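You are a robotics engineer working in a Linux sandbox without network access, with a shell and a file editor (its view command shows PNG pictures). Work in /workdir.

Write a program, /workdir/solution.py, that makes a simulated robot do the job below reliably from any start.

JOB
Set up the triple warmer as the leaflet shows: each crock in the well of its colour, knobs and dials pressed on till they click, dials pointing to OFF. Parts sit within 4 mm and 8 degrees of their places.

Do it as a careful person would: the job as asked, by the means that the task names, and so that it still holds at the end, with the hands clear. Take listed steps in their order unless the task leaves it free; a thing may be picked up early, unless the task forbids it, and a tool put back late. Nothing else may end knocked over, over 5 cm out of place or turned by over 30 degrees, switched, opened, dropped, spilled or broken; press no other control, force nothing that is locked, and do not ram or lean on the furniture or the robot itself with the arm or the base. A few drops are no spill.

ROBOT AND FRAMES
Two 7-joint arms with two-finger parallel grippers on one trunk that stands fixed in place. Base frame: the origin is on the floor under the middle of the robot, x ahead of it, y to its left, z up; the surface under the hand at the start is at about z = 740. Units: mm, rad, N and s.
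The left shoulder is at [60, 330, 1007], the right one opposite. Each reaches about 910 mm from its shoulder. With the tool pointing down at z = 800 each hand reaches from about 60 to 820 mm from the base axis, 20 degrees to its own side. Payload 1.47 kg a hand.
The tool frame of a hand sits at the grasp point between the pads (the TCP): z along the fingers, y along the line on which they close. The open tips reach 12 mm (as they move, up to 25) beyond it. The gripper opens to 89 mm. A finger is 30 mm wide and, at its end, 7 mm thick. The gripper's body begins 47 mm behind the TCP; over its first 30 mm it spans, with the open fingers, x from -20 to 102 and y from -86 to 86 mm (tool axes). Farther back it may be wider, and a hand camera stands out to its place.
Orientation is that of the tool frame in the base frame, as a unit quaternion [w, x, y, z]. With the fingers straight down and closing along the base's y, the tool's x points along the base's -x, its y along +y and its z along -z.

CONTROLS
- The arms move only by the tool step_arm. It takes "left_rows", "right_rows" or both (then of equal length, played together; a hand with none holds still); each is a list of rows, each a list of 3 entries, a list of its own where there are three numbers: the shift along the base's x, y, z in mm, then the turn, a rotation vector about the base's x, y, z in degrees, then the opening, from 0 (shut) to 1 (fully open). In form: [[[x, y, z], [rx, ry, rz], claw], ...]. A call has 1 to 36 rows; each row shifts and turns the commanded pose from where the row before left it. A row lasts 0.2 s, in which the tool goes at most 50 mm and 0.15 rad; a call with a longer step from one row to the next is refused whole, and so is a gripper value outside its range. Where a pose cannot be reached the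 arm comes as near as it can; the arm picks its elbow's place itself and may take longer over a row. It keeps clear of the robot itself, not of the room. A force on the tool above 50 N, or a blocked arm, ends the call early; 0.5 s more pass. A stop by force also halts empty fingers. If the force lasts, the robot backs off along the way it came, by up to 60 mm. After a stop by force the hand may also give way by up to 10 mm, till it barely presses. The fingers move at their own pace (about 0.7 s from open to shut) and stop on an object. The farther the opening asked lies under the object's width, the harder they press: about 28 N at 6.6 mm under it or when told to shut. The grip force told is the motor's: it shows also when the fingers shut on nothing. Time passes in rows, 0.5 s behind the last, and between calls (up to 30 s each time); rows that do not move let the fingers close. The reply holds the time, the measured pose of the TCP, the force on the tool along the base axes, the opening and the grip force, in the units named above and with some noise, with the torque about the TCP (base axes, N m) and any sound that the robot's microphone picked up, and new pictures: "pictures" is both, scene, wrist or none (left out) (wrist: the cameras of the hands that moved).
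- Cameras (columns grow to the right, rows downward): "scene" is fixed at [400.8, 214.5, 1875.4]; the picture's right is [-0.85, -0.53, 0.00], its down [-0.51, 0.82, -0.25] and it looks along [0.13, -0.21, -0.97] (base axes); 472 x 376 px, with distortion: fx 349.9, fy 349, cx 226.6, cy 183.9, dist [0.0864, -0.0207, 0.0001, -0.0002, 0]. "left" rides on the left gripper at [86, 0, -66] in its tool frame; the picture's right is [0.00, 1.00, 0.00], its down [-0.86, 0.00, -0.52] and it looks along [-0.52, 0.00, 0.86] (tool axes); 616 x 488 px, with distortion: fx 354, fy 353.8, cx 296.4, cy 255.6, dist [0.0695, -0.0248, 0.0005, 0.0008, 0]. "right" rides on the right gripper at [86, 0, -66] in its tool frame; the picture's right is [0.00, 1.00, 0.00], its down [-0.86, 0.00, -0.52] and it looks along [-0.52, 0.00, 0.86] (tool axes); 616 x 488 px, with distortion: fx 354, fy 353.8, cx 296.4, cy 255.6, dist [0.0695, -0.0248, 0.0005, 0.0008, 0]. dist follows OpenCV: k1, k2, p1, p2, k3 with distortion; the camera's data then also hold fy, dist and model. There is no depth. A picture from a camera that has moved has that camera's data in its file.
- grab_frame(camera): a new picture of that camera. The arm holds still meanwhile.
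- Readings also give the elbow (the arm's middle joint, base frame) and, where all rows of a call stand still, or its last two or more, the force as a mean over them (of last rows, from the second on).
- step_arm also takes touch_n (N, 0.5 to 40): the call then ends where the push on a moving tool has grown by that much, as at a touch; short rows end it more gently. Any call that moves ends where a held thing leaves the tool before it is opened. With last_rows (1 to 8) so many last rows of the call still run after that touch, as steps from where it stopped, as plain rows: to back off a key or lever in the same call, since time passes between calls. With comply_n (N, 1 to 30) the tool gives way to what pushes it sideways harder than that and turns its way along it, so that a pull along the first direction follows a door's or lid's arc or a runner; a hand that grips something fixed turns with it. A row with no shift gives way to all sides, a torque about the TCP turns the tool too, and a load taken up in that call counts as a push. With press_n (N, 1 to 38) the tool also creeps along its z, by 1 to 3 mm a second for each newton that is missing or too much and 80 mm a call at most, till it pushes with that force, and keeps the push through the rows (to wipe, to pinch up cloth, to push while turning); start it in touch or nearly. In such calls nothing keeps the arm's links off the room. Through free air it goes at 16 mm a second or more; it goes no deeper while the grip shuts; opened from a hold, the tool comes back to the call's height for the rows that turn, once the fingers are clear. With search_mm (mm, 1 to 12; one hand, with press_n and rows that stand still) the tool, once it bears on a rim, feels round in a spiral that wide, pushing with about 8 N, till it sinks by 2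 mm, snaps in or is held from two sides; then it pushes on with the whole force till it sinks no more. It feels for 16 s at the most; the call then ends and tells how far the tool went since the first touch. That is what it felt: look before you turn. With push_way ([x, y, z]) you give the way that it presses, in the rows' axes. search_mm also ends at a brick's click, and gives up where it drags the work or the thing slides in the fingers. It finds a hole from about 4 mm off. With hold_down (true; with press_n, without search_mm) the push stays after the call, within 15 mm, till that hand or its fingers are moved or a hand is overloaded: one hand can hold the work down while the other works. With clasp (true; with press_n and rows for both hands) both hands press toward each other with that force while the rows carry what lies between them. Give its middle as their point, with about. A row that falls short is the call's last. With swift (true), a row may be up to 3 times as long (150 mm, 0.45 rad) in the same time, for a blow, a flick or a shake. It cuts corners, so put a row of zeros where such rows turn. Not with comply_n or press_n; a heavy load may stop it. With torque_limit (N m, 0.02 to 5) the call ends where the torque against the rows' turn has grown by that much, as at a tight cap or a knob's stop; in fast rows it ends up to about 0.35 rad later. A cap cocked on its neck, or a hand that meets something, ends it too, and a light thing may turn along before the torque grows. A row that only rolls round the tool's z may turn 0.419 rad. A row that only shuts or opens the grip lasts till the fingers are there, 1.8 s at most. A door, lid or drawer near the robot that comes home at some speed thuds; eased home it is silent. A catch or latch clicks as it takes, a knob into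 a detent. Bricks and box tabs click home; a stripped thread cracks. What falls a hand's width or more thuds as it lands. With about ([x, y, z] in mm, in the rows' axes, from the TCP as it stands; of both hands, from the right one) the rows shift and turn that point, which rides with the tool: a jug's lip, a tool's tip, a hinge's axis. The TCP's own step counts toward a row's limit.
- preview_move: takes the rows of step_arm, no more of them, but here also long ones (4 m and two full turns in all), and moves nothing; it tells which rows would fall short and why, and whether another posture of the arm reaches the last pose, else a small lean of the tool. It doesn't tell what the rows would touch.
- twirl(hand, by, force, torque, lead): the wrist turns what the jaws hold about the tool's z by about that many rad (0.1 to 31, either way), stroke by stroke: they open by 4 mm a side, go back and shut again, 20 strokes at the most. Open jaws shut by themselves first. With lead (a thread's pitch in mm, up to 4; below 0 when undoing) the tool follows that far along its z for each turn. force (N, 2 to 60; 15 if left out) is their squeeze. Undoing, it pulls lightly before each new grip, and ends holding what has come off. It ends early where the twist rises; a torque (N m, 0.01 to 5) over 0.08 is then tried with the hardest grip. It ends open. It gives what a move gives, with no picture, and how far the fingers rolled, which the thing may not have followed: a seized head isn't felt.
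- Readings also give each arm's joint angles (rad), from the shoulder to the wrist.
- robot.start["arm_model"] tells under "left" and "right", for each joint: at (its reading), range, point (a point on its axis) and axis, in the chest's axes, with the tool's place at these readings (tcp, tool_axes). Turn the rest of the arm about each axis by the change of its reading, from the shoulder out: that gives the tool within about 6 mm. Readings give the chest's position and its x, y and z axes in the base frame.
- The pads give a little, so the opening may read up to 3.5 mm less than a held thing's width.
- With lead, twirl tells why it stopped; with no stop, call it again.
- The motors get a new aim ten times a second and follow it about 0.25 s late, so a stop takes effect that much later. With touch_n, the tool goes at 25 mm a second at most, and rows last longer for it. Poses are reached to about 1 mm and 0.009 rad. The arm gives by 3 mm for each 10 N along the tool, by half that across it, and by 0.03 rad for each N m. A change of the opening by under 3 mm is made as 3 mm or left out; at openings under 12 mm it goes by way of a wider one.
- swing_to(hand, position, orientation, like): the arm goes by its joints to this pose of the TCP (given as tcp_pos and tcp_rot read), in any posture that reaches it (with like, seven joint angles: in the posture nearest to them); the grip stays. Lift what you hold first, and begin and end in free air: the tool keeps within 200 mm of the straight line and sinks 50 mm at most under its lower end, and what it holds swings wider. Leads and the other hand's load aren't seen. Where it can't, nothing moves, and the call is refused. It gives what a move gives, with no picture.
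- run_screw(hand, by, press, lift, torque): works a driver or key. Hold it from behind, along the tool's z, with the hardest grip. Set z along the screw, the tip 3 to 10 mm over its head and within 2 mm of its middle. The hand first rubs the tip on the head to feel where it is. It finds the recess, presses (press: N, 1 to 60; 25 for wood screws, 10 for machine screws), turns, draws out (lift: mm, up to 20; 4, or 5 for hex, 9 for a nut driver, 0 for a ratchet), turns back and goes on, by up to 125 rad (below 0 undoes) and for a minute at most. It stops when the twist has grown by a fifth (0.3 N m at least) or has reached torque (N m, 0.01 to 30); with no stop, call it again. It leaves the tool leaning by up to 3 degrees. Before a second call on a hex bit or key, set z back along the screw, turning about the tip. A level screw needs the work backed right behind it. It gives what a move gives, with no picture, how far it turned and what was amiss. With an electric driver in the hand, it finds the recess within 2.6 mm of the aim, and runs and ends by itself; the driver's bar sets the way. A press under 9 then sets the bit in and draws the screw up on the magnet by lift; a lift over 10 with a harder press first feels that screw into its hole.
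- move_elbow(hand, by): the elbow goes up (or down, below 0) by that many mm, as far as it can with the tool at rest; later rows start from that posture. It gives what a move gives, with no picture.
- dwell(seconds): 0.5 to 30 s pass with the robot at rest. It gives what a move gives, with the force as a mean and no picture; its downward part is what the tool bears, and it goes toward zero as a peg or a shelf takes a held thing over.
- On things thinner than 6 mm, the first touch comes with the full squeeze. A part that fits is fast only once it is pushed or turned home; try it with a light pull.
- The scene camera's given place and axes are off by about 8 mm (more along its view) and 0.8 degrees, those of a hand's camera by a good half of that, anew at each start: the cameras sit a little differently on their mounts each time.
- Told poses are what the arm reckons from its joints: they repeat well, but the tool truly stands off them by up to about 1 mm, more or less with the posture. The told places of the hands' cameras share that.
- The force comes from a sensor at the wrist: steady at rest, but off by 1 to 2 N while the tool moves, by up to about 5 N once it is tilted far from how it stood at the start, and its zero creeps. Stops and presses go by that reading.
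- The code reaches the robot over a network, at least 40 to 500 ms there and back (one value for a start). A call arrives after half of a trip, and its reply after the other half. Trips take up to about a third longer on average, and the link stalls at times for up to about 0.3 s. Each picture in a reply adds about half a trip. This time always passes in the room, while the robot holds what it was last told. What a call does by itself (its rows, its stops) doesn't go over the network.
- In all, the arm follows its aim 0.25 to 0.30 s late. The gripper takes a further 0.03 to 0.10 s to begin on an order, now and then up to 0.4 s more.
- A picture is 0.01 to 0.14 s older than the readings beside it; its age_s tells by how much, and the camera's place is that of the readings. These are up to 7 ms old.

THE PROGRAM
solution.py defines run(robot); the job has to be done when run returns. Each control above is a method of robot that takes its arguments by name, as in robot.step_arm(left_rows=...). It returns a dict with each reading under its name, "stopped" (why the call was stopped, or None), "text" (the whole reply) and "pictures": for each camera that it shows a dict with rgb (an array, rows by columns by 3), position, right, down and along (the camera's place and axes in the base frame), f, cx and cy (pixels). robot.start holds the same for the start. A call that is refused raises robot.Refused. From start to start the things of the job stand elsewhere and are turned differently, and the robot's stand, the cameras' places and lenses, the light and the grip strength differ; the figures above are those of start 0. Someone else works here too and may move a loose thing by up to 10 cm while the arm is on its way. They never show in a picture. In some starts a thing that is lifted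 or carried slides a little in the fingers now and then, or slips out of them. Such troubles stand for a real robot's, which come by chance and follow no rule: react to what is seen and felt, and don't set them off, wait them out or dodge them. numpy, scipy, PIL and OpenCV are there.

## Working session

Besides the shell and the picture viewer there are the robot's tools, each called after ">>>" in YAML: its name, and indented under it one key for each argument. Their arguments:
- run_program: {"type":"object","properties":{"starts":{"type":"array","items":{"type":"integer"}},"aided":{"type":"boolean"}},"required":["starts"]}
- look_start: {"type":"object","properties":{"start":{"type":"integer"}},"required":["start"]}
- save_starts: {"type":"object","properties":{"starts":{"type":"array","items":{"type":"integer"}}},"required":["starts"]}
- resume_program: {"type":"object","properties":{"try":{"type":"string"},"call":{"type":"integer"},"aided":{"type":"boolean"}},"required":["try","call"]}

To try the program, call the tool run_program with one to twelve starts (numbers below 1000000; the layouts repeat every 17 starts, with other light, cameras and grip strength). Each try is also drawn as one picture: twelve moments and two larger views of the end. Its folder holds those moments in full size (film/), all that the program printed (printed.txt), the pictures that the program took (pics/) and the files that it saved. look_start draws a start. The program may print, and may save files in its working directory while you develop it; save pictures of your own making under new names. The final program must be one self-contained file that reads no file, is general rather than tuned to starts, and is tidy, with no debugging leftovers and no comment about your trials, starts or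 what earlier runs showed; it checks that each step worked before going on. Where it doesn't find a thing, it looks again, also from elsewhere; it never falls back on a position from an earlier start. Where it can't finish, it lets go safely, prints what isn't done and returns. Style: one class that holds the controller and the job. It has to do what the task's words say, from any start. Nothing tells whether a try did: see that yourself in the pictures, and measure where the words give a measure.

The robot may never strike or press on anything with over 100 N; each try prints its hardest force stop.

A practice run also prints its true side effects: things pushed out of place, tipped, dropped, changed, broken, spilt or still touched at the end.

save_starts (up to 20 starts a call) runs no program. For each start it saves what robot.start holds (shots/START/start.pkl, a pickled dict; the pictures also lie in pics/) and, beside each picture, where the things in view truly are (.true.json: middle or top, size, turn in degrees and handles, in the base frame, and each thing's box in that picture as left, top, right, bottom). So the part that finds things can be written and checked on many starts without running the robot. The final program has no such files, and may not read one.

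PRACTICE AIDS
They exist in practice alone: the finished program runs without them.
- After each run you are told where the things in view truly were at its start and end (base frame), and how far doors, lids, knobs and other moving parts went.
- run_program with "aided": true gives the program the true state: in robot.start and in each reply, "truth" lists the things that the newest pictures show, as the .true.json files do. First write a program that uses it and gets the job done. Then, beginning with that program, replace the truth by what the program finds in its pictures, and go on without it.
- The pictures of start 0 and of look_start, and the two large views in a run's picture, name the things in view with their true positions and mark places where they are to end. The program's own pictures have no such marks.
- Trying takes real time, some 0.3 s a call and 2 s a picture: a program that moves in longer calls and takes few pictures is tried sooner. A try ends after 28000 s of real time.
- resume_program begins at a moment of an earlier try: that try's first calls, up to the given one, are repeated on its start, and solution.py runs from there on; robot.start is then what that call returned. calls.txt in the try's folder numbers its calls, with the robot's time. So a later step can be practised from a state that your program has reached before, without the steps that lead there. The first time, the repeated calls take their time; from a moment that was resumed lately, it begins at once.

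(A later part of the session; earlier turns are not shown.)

```bash
cd /workdir; cat src/b_vision.py; cat dev/tail.py; cat dev/drop.py dev/drop.sh dev/ld.py dev/lg.sh dev/an.py dev/res.sh dev/q26.py; ls runs
```

```text
# ---------------------------------------------------------------------------------------------
# Pictures
# ---------------------------------------------------------------------------------------------

def make_view(picture, hand, tool, opening, mount):
    """A picture with its camera's pose, its edge maps and the mask of what the fingers leave free."""
    told = shift(*picture["position"])
    told[:3, :3] = Rotation.from_matrix(np.c_[picture["right"], picture["down"], picture["along"]]).as_matrix()
    view = Record(hand=hand, tool=tool, opening=opening, told=told, centre=(picture["cx"], picture["cy"]),
                  focal=(picture["f"], picture.get("fy", picture["f"])), dist=picture.get("dist", np.zeros(5)))
    view.rgb = cv2.GaussianBlur(picture["rgb"].astype(np.float32), (0, 0), 0.8)
    level = np.log(view.rgb + 25)
    grey = level.mean(2, keepdims=True)
    tone = grey + 2.5 * (level - grey)
    dx, dy = (cv2.Sobel(tone, cv2.CV_32F, *order, scale=0.125) for order in ((1, 0), (0, 1)))
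    xx, yy, xy = (dx * dx).sum(2), (dy * dy).sum(2), (dx * dy).sum(2)
    view.faint = 0.02 + 1.5 * float(np.sqrt(np.median(xx + yy)))
    view.edges = np.dstack([xx - yy, 2 * xy]) / (xx + yy + view.faint ** 2)[..., None]
    view.wide_edges = cv2.GaussianBlur(view.edges, (0, 0), 1.2)
    mount_camera(view, mount)
    return view


def mount_camera(view, mount):
    """Corrects a view by the camera's error on its mount (None while unknown) and masks the fingers."""
    view.eye = view.told if mount is None else view.told @ mount
    view.free = np.zeros(view.rgb.shape[:2], np.float32)
    view.free[4:-4, 4:-4] = 1
    half, tip, spare = view.opening / 2, tip_reach(view.opening), 7 if mount is None else 1
    pieces = [(15, (0, 7.5), (0, 45)), (11, (0, 14), (9, 45)), (14, (2, 23), (36, 56)), (7, (8, 54), (46, 75))]
    for side, (width, across, back) in itertools.product((1, -1), pieces):
        corners = itertools.product((-width - spare, width + spare), across + np.array([-spare, spare]),
                                    back + np.array([-spare, 0]))
        pixels = project(view, carry(view.tool, [(x, side * (half + y), tip - z) for x, y, z in corners]))
        cv2.fillConvexPoly(view.free, cv2.convexHull(np.int32(pixels)), 0)


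def project(view, points):
    local = (points - view.eye[:3, 3]) @ view.eye[:3, :3]
    depth = np.maximum(local[..., 2], 1.0)
    x, y = np.clip(local[..., 0] / depth, -1.6, 1.6), np.clip(local[..., 1] / depth, -1.6, 1.6)
    k1, k2, p1, p2 = view.dist[:4]
    square = x * x + y * y
    gain = 1 + square * (k1 + k2 * np.minimum(square, 1.5))
    u = x * gain + 2 * p1 * x * y + p2 * (square + 2 * x * x)
    v = y * gain + 2 * p2 * x * y + p1 * (square + 2 * y * y)
    return np.stack([u * view.focal[0] + view.centre[0], v * view.focal[1] + view.centre[1]], -1)


def sample(image, pixels):
    if not pixels.size:
        return np.zeros(pixels.shape[:-1] + image.shape[2:], np.float32)
    grid = np.float32(pixels).reshape(-1, pixels.shape[-2], 2)
    return cv2.remap(image, grid, None, cv2.INTER_LINEAR).reshape(pixels.shape[:-1] + image.shape[2:])


def in_picture(view, points, tangents):
    """Pixels of contour points, the contour's normals there, and which of them the picture shows."""
    pixels = project(view, points)
    along = unit(project(view, points + 0.2 * tangents) - pixels)
    return pixels, np.stack([along[..., 1], -along[..., 0]], -1), sample(view.free, pixels) > 0.99


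def edge_support(view, points, tangents):
    """For each contour point, how clearly an edge of its direction lies there (up to 1), and if it shows."""
    pixels, normals, shown = in_picture(view, points, tangents)
    nx, ny = np.moveaxis(normals, -1, 0)
    edges = sample(view.edges, pixels)
    return (edges[..., 0] * (nx * nx - ny * ny) + edges[..., 1] * 2 * nx * ny) * shown, shown


def rough_support(view, points, tangents, offsets):
    """Like edge_support, but less exacting, for each of several small shifts of the contour."""
    pixels, normals, _ = in_picture(view, points, tangents)
    middle = points.mean(0)
    pixels = pixels + (project(view, middle + offsets) - project(view, middle))[:, None]
    nx, ny = normals.T
    edges, shown = sample(view.wide_edges, pixels), sample(view.free, pixels)
    return (edges[..., 0] * (nx * nx - ny * ny) + edges[..., 1] * 2 * nx * ny) * shown, shown


def find_edges(view, points, tangents, reach):
    """The edge pixel across each contour point, within a reach in pixels, with normal and weight."""
    pixels, normals, shown = in_picture(view, points, tangents)
    offsets = np.arange(-reach - 1, reach + 1.1, 0.5)
    colours = sample(view.rgb, pixels[:, None] + offsets[:, None] * normals[:, None]) + 25
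    grey = colours.mean(2, keepdims=True)
    tones = (grey + 2.5 * (colours - grey)) / grey.mean(1, keepdims=True)
    slopes, offsets = np.linalg.norm(tones[:, 2:] - tones[:, :-2], axis=-1), offsets[1:-1]
    peaks = (slopes[:, 1:-1] >= slopes[:, :-2]) & (slopes[:, 1:-1] > slopes[:, 2:])
    appeal = peaks * np.sqrt(slopes[:, 1:-1]) * np.exp(-(offsets[1:-1] / reach) ** 2)
    best, rows = appeal.argmax(1) + 1, np.arange(len(points))
    before, peak, after = (slopes[rows, best + k] for k in (-1, 0, 1))
    exact = offsets[best] + np.clip(0.25 * (after - before) / (2 * peak - before - after + 1e-9), -0.25, 0.25)
    found = pixels + exact[:, None] * normals
    weights = shown * peaks.any(1) * peak ** 2 / (peak ** 2 + view.faint ** 2) * (sample(view.free, found) > 0.99)
    return found, normals, weights


def pixel_rates(view, points, normals, frame):
    """How far the points move across their contour in the picture for each twist of their frame."""
    nudged = project(view, points[:, None] + 0.1 * np.eye(3)) - project(view, points)[:, None]
    rates = np.einsum("nij,nj->ni", nudged, normals) / 0.1
    return np.c_[rates @ frame[:3, :3], np.radians(np.cross(points - frame[:3, 3], rates)) @ frame[:3, :3]]


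def fit(outline, frame, views, slack, screens=(), rounds=((8, 6, 4), (3, 2, 2))):
    """Moves a frame until the outline that it carries lies on the pictures' edges.

    outline(eye) gives points and tangents as seen from an eye, all in the frame.
    slack is how far each of the frame's six twists is expected to be off.
    """
    stiffness, step = np.diag(1 / np.square(slack, dtype=float)), np.zeros(6)
    for reaches in rounds:
        curves = [seen_outline(outline, frame @ twist(step), view, screens) for view in views]
        for reach in reaches:
            current = frame @ twist(step)
            rates, misses, weights = [np.zeros((0, 6))], [[]], [[]]
            for view, curve in zip(views, curves):
                if len(curve[0]):
                    points, tangents = placed(current, curve)
                    found, normals, weight = find_edges(view, points, tangents, reach)
                    rates.append(pixel_rates(view, points, normals, current))
                    misses.append(np.sum((found - project(view, points)) * normals, 1))
                    weights.append(weight)
            step += robust_step(np.vstack(rates), np.hstack(misses), np.hstack(weights), reach, stiffness, step)
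    return frame @ twist(step)


def robust_step(rates, misses, weights, reach, stiffness, so_far):
    step = np.zeros(len(so_far))
    for scale in reach * np.array([1.0, 0.5, 0.3, 0.25]):
        trust = weights / (1 + ((misses - rates @ step) / scale) ** 2) ** 2
        step = np.linalg.solve(rates.T * trust @ rates + stiffness, rates.T * trust @ misses - stiffness @ so_far)
    return step


def placed(frame, curve):
    return carry(frame, curve[0]), curve[1] @ frame[:3, :3].T


def seen_outline(outline, frame, view, screens=()):
    """The part of an outline that a view shows, in the outline's own frame."""
    points, tangents = outline(spot(inverse(frame) @ view.eye))
    there = carry(frame, points)
    shown = sample(view.free, project(view, there)) > 0.99
    shown[shown] = in_sight(there[shown], spot(view.eye), screens)
    return points[shown], tangents[shown]


def support(outline, frame, views, screens=()):
    """Mean edge support of the outline over the views; it falls off where little of the outline shows."""
    values = [edge_support(view, *placed(frame, seen_outline(outline, frame, view, screens)))[0] for view in views]
    return float(np.sum(np.hstack(values)) / (sum(map(len, values)) + 10))


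def without_outlines(view, things, screens):
    """A copy of a view in which the edges of these things, each a pose and an outline, don't count."""
    keep = np.ones(view.free.shape, np.float32)
    for pose, outline in things:
        points, tangents = placed(pose, seen_outline(outline, pose, view, screens))
        for start, end in zip(project(view, points - 3 * tangents), project(view, points + 3 * tangents)):
            cv2.line(keep, np.int32(start.round()).tolist(), np.int32(end.round()).tolist(), 0, 2)
    edges = view.edges * keep[..., None]
    return Record(**{**vars(view), "edges": edges, "wide_edges": cv2.GaussianBlur(edges, (0, 0), 1.2),
                     "free": view.free * keep})


def circle(radius, z=0.0, x=0.0, y=0.0):
    angles = np.linspace(0, 2 * np.pi, int(20 + 1.2 * radius), endpoint=False)
    ring = np.c_[np.cos(angles), np.sin(angles), 0 * angles]
    return ring * radius + (x, y, z), np.cross(UP, ring)


def line(start, end, spacing=3.0):
    start, end = np.array(start, float), np.array(end, float)
    count = max(2, int(np.linalg.norm(end - start) / spacing))
    points = start + (np.arange(count)[:, None] + 0.5) / count * (end - start)
    return points, np.tile(unit(end - start), (count, 1))


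def joined(curves):
    return np.vstack([curve[0] for curve in curves]), np.vstack([curve[1] for curve in curves])


def plan_grid(middle, half, cell):
    """Points of a level grid; rows run along x and columns along y."""
    xs, ys = (np.arange(m - h, m + h, cell) for m, h in zip(middle[:2], half))
    return np.stack([*np.meshgrid(xs, ys, indexing="ij"), np.full((len(xs), len(ys)), middle[2])], -1)


def plan_edges(view, grid):
    """The picture's edge map, laid out on a level grid, and where the picture covers the grid."""
    pixels = project(view, grid)
    edges, covered = sample(view.edges, pixels), sample(view.free, pixels)
    angle = np.arctan2(edges[..., 1], edges[..., 0]) / 2
    normal = np.dstack([np.cos(angle), np.sin(angle)])
    across_rows, across_columns = (np.sum(np.gradient(pixels, axis=axis) * normal, -1) for axis in (0, 1))
    angle = 2 * np.arctan2(across_columns, across_rows)
    strength = np.linalg.norm(edges, axis=-1) * covered
    return np.float32(np.dstack([np.cos(angle), np.sin(angle)]) * strength[..., None]), covered


def plan_support(edges, covered, curve, cell):
    """Mean edge support of a level curve put on every grid point, and the share of it that shows."""
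    points, tangents = curve
    half = int(np.abs(points[:, :2]).max() / cell) + 2
    rows, columns = np.int32(np.round(points[:, :2] / cell) + half).T
    angle = 2 * np.arctan2(tangents[:, 0], -tangents[:, 1])
    sums = []
    for image, values in ((edges[..., 0], np.cos(angle)), (edges[..., 1], np.sin(angle)), (covered, 1.0)):
        kernel = np.zeros((2 * half + 1,) * 2, np.float32)
        np.add.at(kernel, (rows, columns), values / len(points))
        sums.append(cv2.filter2D(np.ascontiguousarray(image), -1, kernel, borderType=cv2.BORDER_CONSTANT))
    return (sums[0] + sums[1]) / np.maximum(sums[2], 0.6), sums[2]


def colour_at(views, points):
    """Median colour of the points that the views show, or None."""
    pixels = [project(view, points) for view in views]
    seen = np.vstack([sample(view.rgb, at)[sample(view.free, at) > 0.99] for view, at in zip(views, pixels)])
    return np.median(seen, 0) if len(seen) > 3 else None


def redness(colour):
    return np.log((colour[..., 0] + 5) / (colour[..., 1] + 5))




# ---- development logging
import pickle, time, os, traceback
np.set_printoptions(suppress=True, linewidth=200, precision=1)
_L = open('log.txt', 'w'); _N = [0]
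def _p(*a): print(*a, file=_L, flush=True)
def _f(x):
    if isinstance(x, np.ndarray) and x.shape == (4, 4): return '<%s t%.1f h%.0f>' % (' '.join('%.1f' % v for v in x[:3, 3]), min(tilt_of(x), 999), heading(x[:3, 0]))
    if isinstance(x, Record):
        if hasattr(x, 'entry'): return x.name
        if hasattr(x, 'pick'): return 'move(%s c%.1f lean%d w%.0f sp%d pick%s put%s)' % (x.hand, x.cost, x.grip.lean, x.grip.width, x.spare, _f(x.pick), _f(x.put))
        if hasattr(x, 'kind'): return x.kind + _f(x.pose) + (' s%.2f' % x.support if hasattr(x, 'support') else '')
        if hasattr(x, 'eye'): return 'view%d' % x.n
    if isinstance(x, (list, tuple)): return '[' + ' '.join(map(_f, x)) + ']'
    return str(x)[:80]
def _wrap(name, after=None):
    old = getattr(WarmerSetup, name)
    def new(self, *a, **k):
        t = time.process_time()
        try: r = old(self, *a, **k)
        except Setback as e: _p('!!', name, e); raise
        _p('%.0f #%d' % (self.readings['time_s'], _N[0]), name, ' '.join(map(_f, a)), '->', _f(r) if r is not None else '', after(self) if after else '', 'cpu%.1f' % (time.process_time() - t))
        return r
    setattr(WarmerSetup, name, new)
for _n in 'locate plan_seating plan_relay pick_up confirm check_seated press_home find_warmer set_down find_deck_again put_back gets_shut_in comb find_again'.split(): _wrap(_n)
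_loc = WarmerSetup.locate
def _locate(self, part):
    r = _loc(self, part); m = middle_of(part.kind, part.pose)
    ts = [t for t in self.readings.get('truth') or [] if t['name'].split()[-1] == part.kind]
    t = min(ts, key=lambda t: np.linalg.norm(m - t['centre']), default=None)
    if r and t and 4 < max(np.linalg.norm(m - t['centre']), abs(tilt_of(part.pose) - t['tilt']) / 2) and (np.linalg.norm(m - t['centre']) < 25 or len(ts) > 2):
        _p('WRONG #%d' % _N[0], part.kind, m, 't%.0f' % tilt_of(part.pose), t['centre'], t['tilt'])
    return r
WarmerSetup.locate = _locate
_sits = WarmerSetup.sits_in
def _si(self, seat, views):
    r = _sits(self, seat, views); part = seat.part
    _p('   sits_in', _f(views), r, untwist(inverse(self.seat_pose(seat)) @ part.pose), '%.2f' % support(SHAPES[part.kind].outline, part.pose, views, self.screens(part)))
    return r
WarmerSetup.sits_in = _si
def _held(s):
    p = POINT_DOWN @ s.load.pose
    return 'held %s lean %.1f roll %.1f spin %.1f' % (p[:3, 3].round(1), np.degrees(np.arctan2(p[0, 2], p[2, 2])), np.degrees(np.arcsin(p[1, 2])), heading(p[:3, 0]))
_wrap('see_load', _held)
_wrap('track_deck', lambda s: _f(s.deck) + ' %.2f' % heading(s.deck[:3, 0]))
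_wrap('calibrate_camera', lambda s: _f(s.deck) + str({h: untwist(m).round(1) for h, m in s.mount.items() if m is not None}))
_cmd = WarmerSetup.command
def _command(self, control, **k):
    try: r = _cmd(self, control, **k)
    except self.robot.Refused as e: _p('   REFUSED', control, str(e)[:200]); raise
    _N[0] += 1
    h = k.get('hand') or ('left' if 'left_rows' in k else 'right')
    heard = [l for l in r['text'].split('\n') if 'heard' in l]
    if control != 'grab_frame' and (r['stopped'] or heard or 'press_n' in k):
        _p('   #%d' % _N[0], control, {a: b for a, b in k.items() if a.endswith('_n') or a.endswith('_mm')}, _f(self.tool(h)), 'F', self.force(h), 'op', self.opening(h), (r['stopped'] or '')[:60], heard or '')
    return r
WarmerSetup.command = _command
_look = WarmerSetup.look; _V = [0]; os.makedirs('v', exist_ok=True)
def _lk(self, hand):
    v = _look(self, hand); v.n = _V[0]; _V[0] += 1; p = dict(self.readings['pictures'][hand])
    p['rgb'] = cv2.imencode('.jpg', p['rgb'], [1, 97, cv2.IMWRITE_JPEG_SAMPLING_FACTOR, cv2.IMWRITE_JPEG_SAMPLING_FACTOR_444])[1]
    pickle.dump(dict(pic=p, hand=hand, tool=v.tool, opening=v.opening, mount=self.mount[hand], deck=self.deck, call=_N[0], truth=self.readings.get('truth'),
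                     parts=[(q.kind, q.pose, q.lost_at) for q in self.parts], floors=[f[0] for f in self.floors], fixtures=[f[0] for f in self.fixtures],
                     load=self.load and (self.load.part.kind, self.load.pose, self.load.site)), open('v/%03d.pkl' % v.n, 'wb'))
    return v
WarmerSetup.look = _lk
_SOL = dict(mat=MAT_SOLID, board=BOARD_SOLID, holder=RIDGE_SOLID, leaf=LEAFLET_SOLID, wall=WALL_SOLID, sill=SILL_SOLID, table=TABLE[1])
_att = WarmerSetup.attempt; os.makedirs('s', exist_ok=True)
def _attempt(self, step, *a):
    d = {k: v for k, v in vars(self).items() if k not in ('robot', 'readings', 'lens')}
    for k in ('floors', 'fixtures', 'ridges'): d[k] = [(p, n) for p, f in d[k] for n in _SOL if _SOL[n] is f]
    pickle.dump(d, open('s/%04d.pkl' % _N[0], 'wb'))
    return _att(self, step, *a)
WarmerSetup.attempt = _attempt
def _restore(self, d):
    for k in ('floors', 'fixtures', 'ridges'): d[k] = [(p, _SOL[n]) for p, n in d[k]]
    vars(self).update(d)
_STATE = None
def _resumed(robot):
    w = WarmerSetup(robot); call, d = pickle.loads(_STATE); _restore(w, d); _N[0] = call
    for h in HANDS: w.look(h)
    w.survey = lambda: None; w.seats_all = w.seats
    if any(s.part for s in w.seats): w.fetch_out = lambda part: True
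    inst = w.install; w.install = lambda seat: seat.done or inst(seat)
    return w
def _hook(w): w.run()
def run(robot):
    try: _hook(_resumed(robot) if _STATE else WarmerSetup(robot))
    except Exception: traceback.print_exc(file=_L); _L.flush(); raise
    finally: _p('cpu', time.process_time())

# ---- development: let parts fall
_KINDS = KINDS_; _PROB = PROB_; _TRUTH = TRUTH_
_rng = np.random.default_rng()
_route = WarmerSetup.route
def _drop_route(self, hand, goal):
    load = self.load
    if not load or getattr(load.part, 'dropped', 0) or load.part.kind not in _KINDS or _rng.random() > _PROB:
        if load: load.part.dropped = 1
        return _route(self, hand, goal)
    way = next(self.ways(hand, goal), None)
    if way is None: return _route(self, hand, goal)
    load.part.dropped = 1
    legs = list(zip([self.joints(hand)] + way, way))
    path = np.vstack([np.linspace(a, b, 40) for a, b in legs]); pts = spot(arm_frames(hand, path)[2])
    s = np.r_[0, np.cumsum(np.linalg.norm(np.diff(pts, axis=0), axis=1))]
    u = _rng.random(); f = 0 if u < 0.12 else 1 if u > 0.8 else _rng.random()
    i = int(np.searchsorted(s, f * s[-1] - 30 * (0 < f < 1)).clip(0, len(s) - 1)); j = int(np.searchsorted(s, s[i] + 80).clip(0, len(s) - 1))
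    if f > 0:
        for stop in way[:i // 40] + [path[i]]:
            for q in swing_stops(hand, self.joints(hand), stop): self.swing(hand, arm_frames(hand, q)[2], q)
    d = ((pts[j] - pts[i]) / 2 * (0 < f < 1)).tolist(); op = min(1, (load.width + 12) / 89); at = spot(self.tool(hand))
    self.command('step_arm', **{hand + '_rows': [[d, [0, 0, 0], 0], [d, [0, 0, 0], op], [[0, 0, 0], [0, 0, 0], op], [[0, 0, 0], [0, 0, 0], op]]})
    self.claw[hand] = op; self.load = None; load.part.lost_at = spot(self.tool(hand)); self.set_opening(hand, 0)
    _p('DROP #%d' % _N[0], load.part.kind, 'f %.2f' % f, 'from', spot(load.origin), 'at', at, 'end', load.part.lost_at)
    raise Setback('dropped ' + load.part.kind)
WarmerSetup.route = _drop_route
_search = WarmerSetup.search
def _truth_search(self, part):
    seen = {}
    _lk2 = self.look
    def look(hand):
        v = _lk2(hand)
        for t in self.readings.get('truth') or []:
            c = np.array(t['centre'])
            if t['name'].split()[-1] == part.kind:
                seen[tuple(c.round(-1))] = (min([np.linalg.norm(middle_of(q.kind, q.pose) - c) for q in self.parts if q.kind == part.kind and q.lost_at is None] + [999]), t)
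        return v
    self.look = look
    views = self.views_around(part.lost_at); del self.look
    far, t = max(seen.values(), key=lambda s: s[0], default=(0, None))
    if far < 8:
        _p('FELL', part.kind, 'unseen', [v.n for v in views])
    else:
        c = np.array(t['centre']); loc = spot(inverse(self.deck), *c)
        _p('FELL', part.kind, 'c', c, 'tilt', t['tilt'], 'yaw', t['yaw'], 'ftz', t['foot_top_z'], 'deck', loc.round(), 'dist %.0f' % np.linalg.norm((c - part.lost_at)[:2]), [v.n for v in views])
        pickle.dump(dict(kind=part.kind, truth=t, views=[v.n for v in views], lost=part.lost_at, shade=part.shade), open('s/fell%04d.pkl' % _N[0], 'wb'))
        if _TRUTH:
            yield from self.comb(part.kind, views, c, (25, 25))
            return
    if not _TRUTH:
        va = self.views_around; first = [views]
        self.views_around = lambda place: first.pop() if first else va(place)
        try: yield from _search(self, part)
        finally: del self.views_around
WarmerSetup.search = _truth_search
# sh dev/drop.sh "rest dial ..." prob truth(0/1)
cd /workdir; sh build.sh; sed "s/KINDS_/'$1'.split()/; s/PROB_/$2/; s/TRUTH_/$3/" dev/drop.py >> solution.py
import sys,pickle,glob,time
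for f in sorted(glob.glob('/workdir/src/*.py')): exec(compile(open(f).read(),f,'exec'))
np.set_printoptions(suppress=True,linewidth=200,precision=2)
def load(f,tags=None,cal=True):
    d=pickle.load(open(f if f.endswith('.pkl') else '/workdir/runs/%s/survey.pkl'%f,'rb')); vs=[]
    for l in d['log']:
        if tags and l['tag'] not in tags: continue
        v=make_view(l['pic'],l['hand'],l['tool'],l['opening'],d['mount'][l['hand']] if cal else None); v.tag=l['tag']; v.truth=l.get('truth'); v.raw=l['pic']['rgb']; vs.append(v)
    return d,vs
def sheet(ims,cols,out='dev/a.jpg'):
    h=max(i.shape[0] for i in ims); w=max(i.shape[1] for i in ims)
    ims=[cv2.copyMakeBorder(np.ascontiguousarray(i),0,h-i.shape[0],0,w-i.shape[1],0) for i in ims]
    while len(ims)%cols: ims.append(ims[0]*0)
    cv2.imwrite('/workdir/'+out,np.vstack([np.hstack(ims[i:i+cols]) for i in range(0,len(ims),cols)])[:,:,::-1],[1,92])
def truth_pose(t):
    k=t['name'].split()[-1]; S=SHAPES[k]
    return shift(*t['centre'])@turn('z',t['yaw']+90*(k=='rest'))@shift(z=-S.height/2)
def crop(v,pose,S,n=260,curves=None,screens=(),gamma=.7,size=None):
    m=spot(pose,z=S.height/2); c=project(v,m); h=(size or np.hypot(S.height/2,S.radius)*1.15)*354/np.linalg.norm(v.eye[:3,3]-m)+4
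    M=np.array([[-2*h/n,0,c[0]+h],[0,-2*h/n,c[1]+h]]); raw=getattr(v,'raw',None)
    im=np.uint8(255*(cv2.warpAffine(raw if raw is not None else np.uint8(v.rgb),M,(n,n),flags=cv2.INTER_CUBIC|cv2.WARP_INVERSE_MAP)/255.)**gamma)
    p=project(v,carry(pose,seen_outline(S.outline,pose,v,screens)[0])); p=(c+h-p)*n/2/h
    for x,y in p: cv2.circle(im,(int(x*16),int(y*16)),12,(0,255,0),-1,cv2.LINE_AA,4)
    return im
def lv(run,n):
    d=pickle.load(open(glob.glob('/workdir/runs/%s*/v/%03d.pkl'%(run,n))[0],'rb')); p=dict(d['pic']); p['rgb']=cv2.imdecode(p['rgb'],1)
    v=make_view(p,d['hand'],d['tool'],d['opening'],d['mount']); v.raw=p['rgb']; v.d=d; v.n=n; return v
def lab(im,t):
    im=np.ascontiguousarray(im).copy(); cv2.putText(im,str(t),(4,16),0,.55,(255,255,0),2); return im
def fake(n=1):
    s=pickle.load(open('/workdir/shots/%d/start.pkl'%n,'rb')); return WarmerSetup(Record(start=s,Refused=RuntimeError))
def state(v):
    w=fake(); d=v.d; w.deck=d['deck']; w.parts=[Record(kind=k,pose=p,lost_at=l,colour=None,places=[],setbacks=0) for k,p,l in d['parts']]
    fl=d['floors']; w.floors=[TABLE]+[(p,BOARD_SOLID if abs(spot(inverse(w.deck)@p)[1])<150 else MAT_SOLID) for p in fl[1:]]
    if len(d['fixtures'])==3: w.fixtures=list(zip(d['fixtures'],(WALL_SOLID,SILL_SOLID,LEAFLET_SOLID)))
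    w.board=next((p for p,s in w.floors if s is BOARD_SOLID),None); w.ridges=[(w.board @ shift(x, y), RIDGE_SOLID) for x in (-6.5, 6.5) for y in HOLDERS if w.board is not None]
    w.lens[v.hand]=v; w.mount[v.hand]=d['mount']
    return w
def over(v,w=None):
    im=v.raw.copy(); w=w or state(v)
    for q in w.parts:
        if q.lost_at is None:
            for x,y in project(v,carry(q.pose,seen_outline(SHAPES[q.kind].outline,q.pose,v,w.screens(q))[0])): cv2.circle(im,(int(x*16),int(y*16)),10,(0,255,0),-1,cv2.LINE_AA,4)
    return lab(im,v.n)
def truth_of(v,kind,near):
    ts=[t for t in v.d['truth'] if t['name'].split()[-1]==kind]
    return min(ts,key=lambda t:np.linalg.norm(np.array(t['centre'])-near),default=None)
def with_load(v):
    w=state(v); k,p,s=v.d['load']; part=min([q for q in w.parts if q.kind==k],key=lambda q:0 if v.d.get('held') is None else q is not w.parts[v.d['held']])
    if v.d.get('held') is None: part=Record(kind=k,pose=v.tool@p,lost_at=None); w.parts=[q for q in w.parts if q.kind!=k or np.linalg.norm(spot(q.pose)-spot(part.pose))>45]+[part]
    w.load=Record(part=part,pose=p.copy(),site=s,hand=v.hand,taken=p.copy()); return w
def metas(run):
    for f in sorted(glob.glob('/workdir/runs/%s*/v/*.pkl'%run)):
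        d=pickle.load(open(f,'rb')); yield f.split('/')[-3],int(f[-7:-4]),d
def restore(run,call):
    w=fake(); d=pickle.load(open(glob.glob('runs/%s*/s/%04d.pkl'%(run,call))[0],'rb'))
    S=dict(mat=MAT_SOLID, board=BOARD_SOLID, holder=RIDGE_SOLID, leaf=LEAFLET_SOLID, wall=WALL_SOLID, sill=SILL_SOLID, table=TABLE[1])
    for k in ('floors','fixtures','ridges'): d[k]=[(p,S[n]) for p,n in d.get(k,[])]
    vars(w).update(d); return w
# condensed log: sh dev/lg.sh 014_start2
grep -v "#[0-9]* track_deck\|register\|#[0-9]* confirm \|#[0-9]* pick_up \|gets_shut_in.*False\|press_n\|#[0-9]* check_seated\|#[0-9]* press_home\|calibrate\|find_warmer" /workdir/runs/$1*/log.txt | sed 's/ cpu0\.[0-9]//; s/stopped in row \([0-9]*\).*hand): the force on the tool ch[a-z ]*/stop\1/; s/step_arm //; s/{.touch_n.: \([0-9]\)}/T\1/; s/^[0-9]* #/#/' | cut -c1-${2:-200} | awk '/ T4 /{c++; if(c>2) next} !/ T4 /{if(c>2) print "   ..."c" taps"; c=0} {print}'
# anomalies of runs: python dev/an.py 018
import sys,glob,re
for f in sorted(glob.glob('/workdir/runs/%s*/log.txt'%sys.argv[1])):
    out=[]; taps=0; name=''; presses=[]
    for l in open(f):
        m=re.match(r'\d+ #(\d+) plan_seating (\w+)<.*?> (.*?) -> (move\(\w+ c(\S+))?',l)
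        if m:
            if taps>1: out.append('%s:%dtaps'%(name,taps))
            taps=0; name='#%s %s'%(m[1],m[3].replace(' ','-'))
            if m[5] and float(m[5])>4: out.append('%s:cost%s'%(name,m[5]))
        if "'touch_n': 4}" in l: taps+=1
        m=re.match(r'\d+ #(\d+) plan_relay (\w+)<\S+ \S+ \S+ t(\d+).*?> -> (move\(\w+ c(\S+))?',l)
        if m: out.append('#%s relay(%s t%s c%s)'%(m[1],m[2],m[3],m[5]))
        if l.startswith('!!'): out.append('!'+l[3:].strip())
        if l.startswith('WRONG'): out.append(l.strip())
        if 'REFUSED' in l: out.append('REFUSED')
        if 'thud' in l: out.append('THUD'+l.split()[0])
        if 'Traceback' in l: out.append('CRASH')
        m=re.match(r'\d+ #(\d+) check_seated (.*?) -> False',l)
        if m: out.append('#%s BAD(%s)'%(m[1],m[2]))
        m=re.match(r'\d+ #(\d+) comb (\w+)',l)
        if m: out.append('#%s comb(%s)'%(m[1],m[2]))
        if re.search(r'stopped.*(blocked|above|exceed)',l): out.append('STOP'+l.split()[0])
        if l.startswith('cpu'): out.append('cpu%d'%float(l.split()[1]))
    if taps>1: out.append('%s:%dtaps'%(name,taps))
    print(f.split('/')[-2],'; '.join(out)[:int(sys.argv[2]) if len(sys.argv)>2 else 900])
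# sh dev/res.sh 018_start6 CALL [extra.py] : build a solution that resumes from the state saved at that call
cd /workdir; sh build.sh; python - "$1" "$2" <<'P'
import sys,pickle,glob
f=glob.glob('/workdir/runs/%s*/s/%04d.pkl'%(sys.argv[1],int(sys.argv[2])))[0]
open('/workdir/solution.py','a').write('\n_STATE = %r\n'%pickle.dumps((int(sys.argv[2]),pickle.load(open(f,'rb'))),2))
P
[ -z "$3" ] || cat $3 >> solution.py
exec(open('dev/ld.py').read())
run='020_start1'; v=lv(run,373); u=lv(run,374); w=state(v)
k,p,s=u.d['load']; cup=[q for q in w.parts if q.kind=='cup'][0]
w.load=Record(part=cup,pose=p); 
start=shift(z=60)@shift(470.7,272.7,783.9)@shift(*-spot(v.tool))@v.tool
j0=posture('right',start)[0]; w.readings['right_joint angles']=j0; w.readings['right_opening']=33
print(j0,posture('right',u.tool))
for q in w.parts: print(q.kind,spot(q.pose).round(),round(tilt_of(q.pose)),q.lost_at)
for way in list(w.ways('right',u.tool))[:2]:
    print('way',[spot(arm_frames('right',j)[2]).round() for j in way],[len(swing_stops('right',a,b)) for a,b in zip([j0]+way,way)])
    path=np.vstack([np.linspace(a,b,12) for a,b in zip([j0]+way,way)]); print(w.room('right',path).round()); print(spot(arm_frames('right',path)[2]).round().T)
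002_start1
003_start1
004_start3
005_start1
006_start1
007_start1
008_start0
009_start1
009_start2
009_start3
009_start4
010_start10
010_start11
010_start12
010_start14
010_start15
010_start16
010_start2
010_start3
010_start5
010_start6
010_start7
010_start8
011_start1
012_start1
013_start1
014_start2
014_start3
014_start4
014_start5
015_start3
016_start6
016_start7
016_start8
016_start9
017_start9
018_start10
018_start11
018_start6
018_start8
019_start17
019_start19
019_start20
019_start21
019_start29
019_start30
019_start31
019_start32
020_start1
020_start8
```

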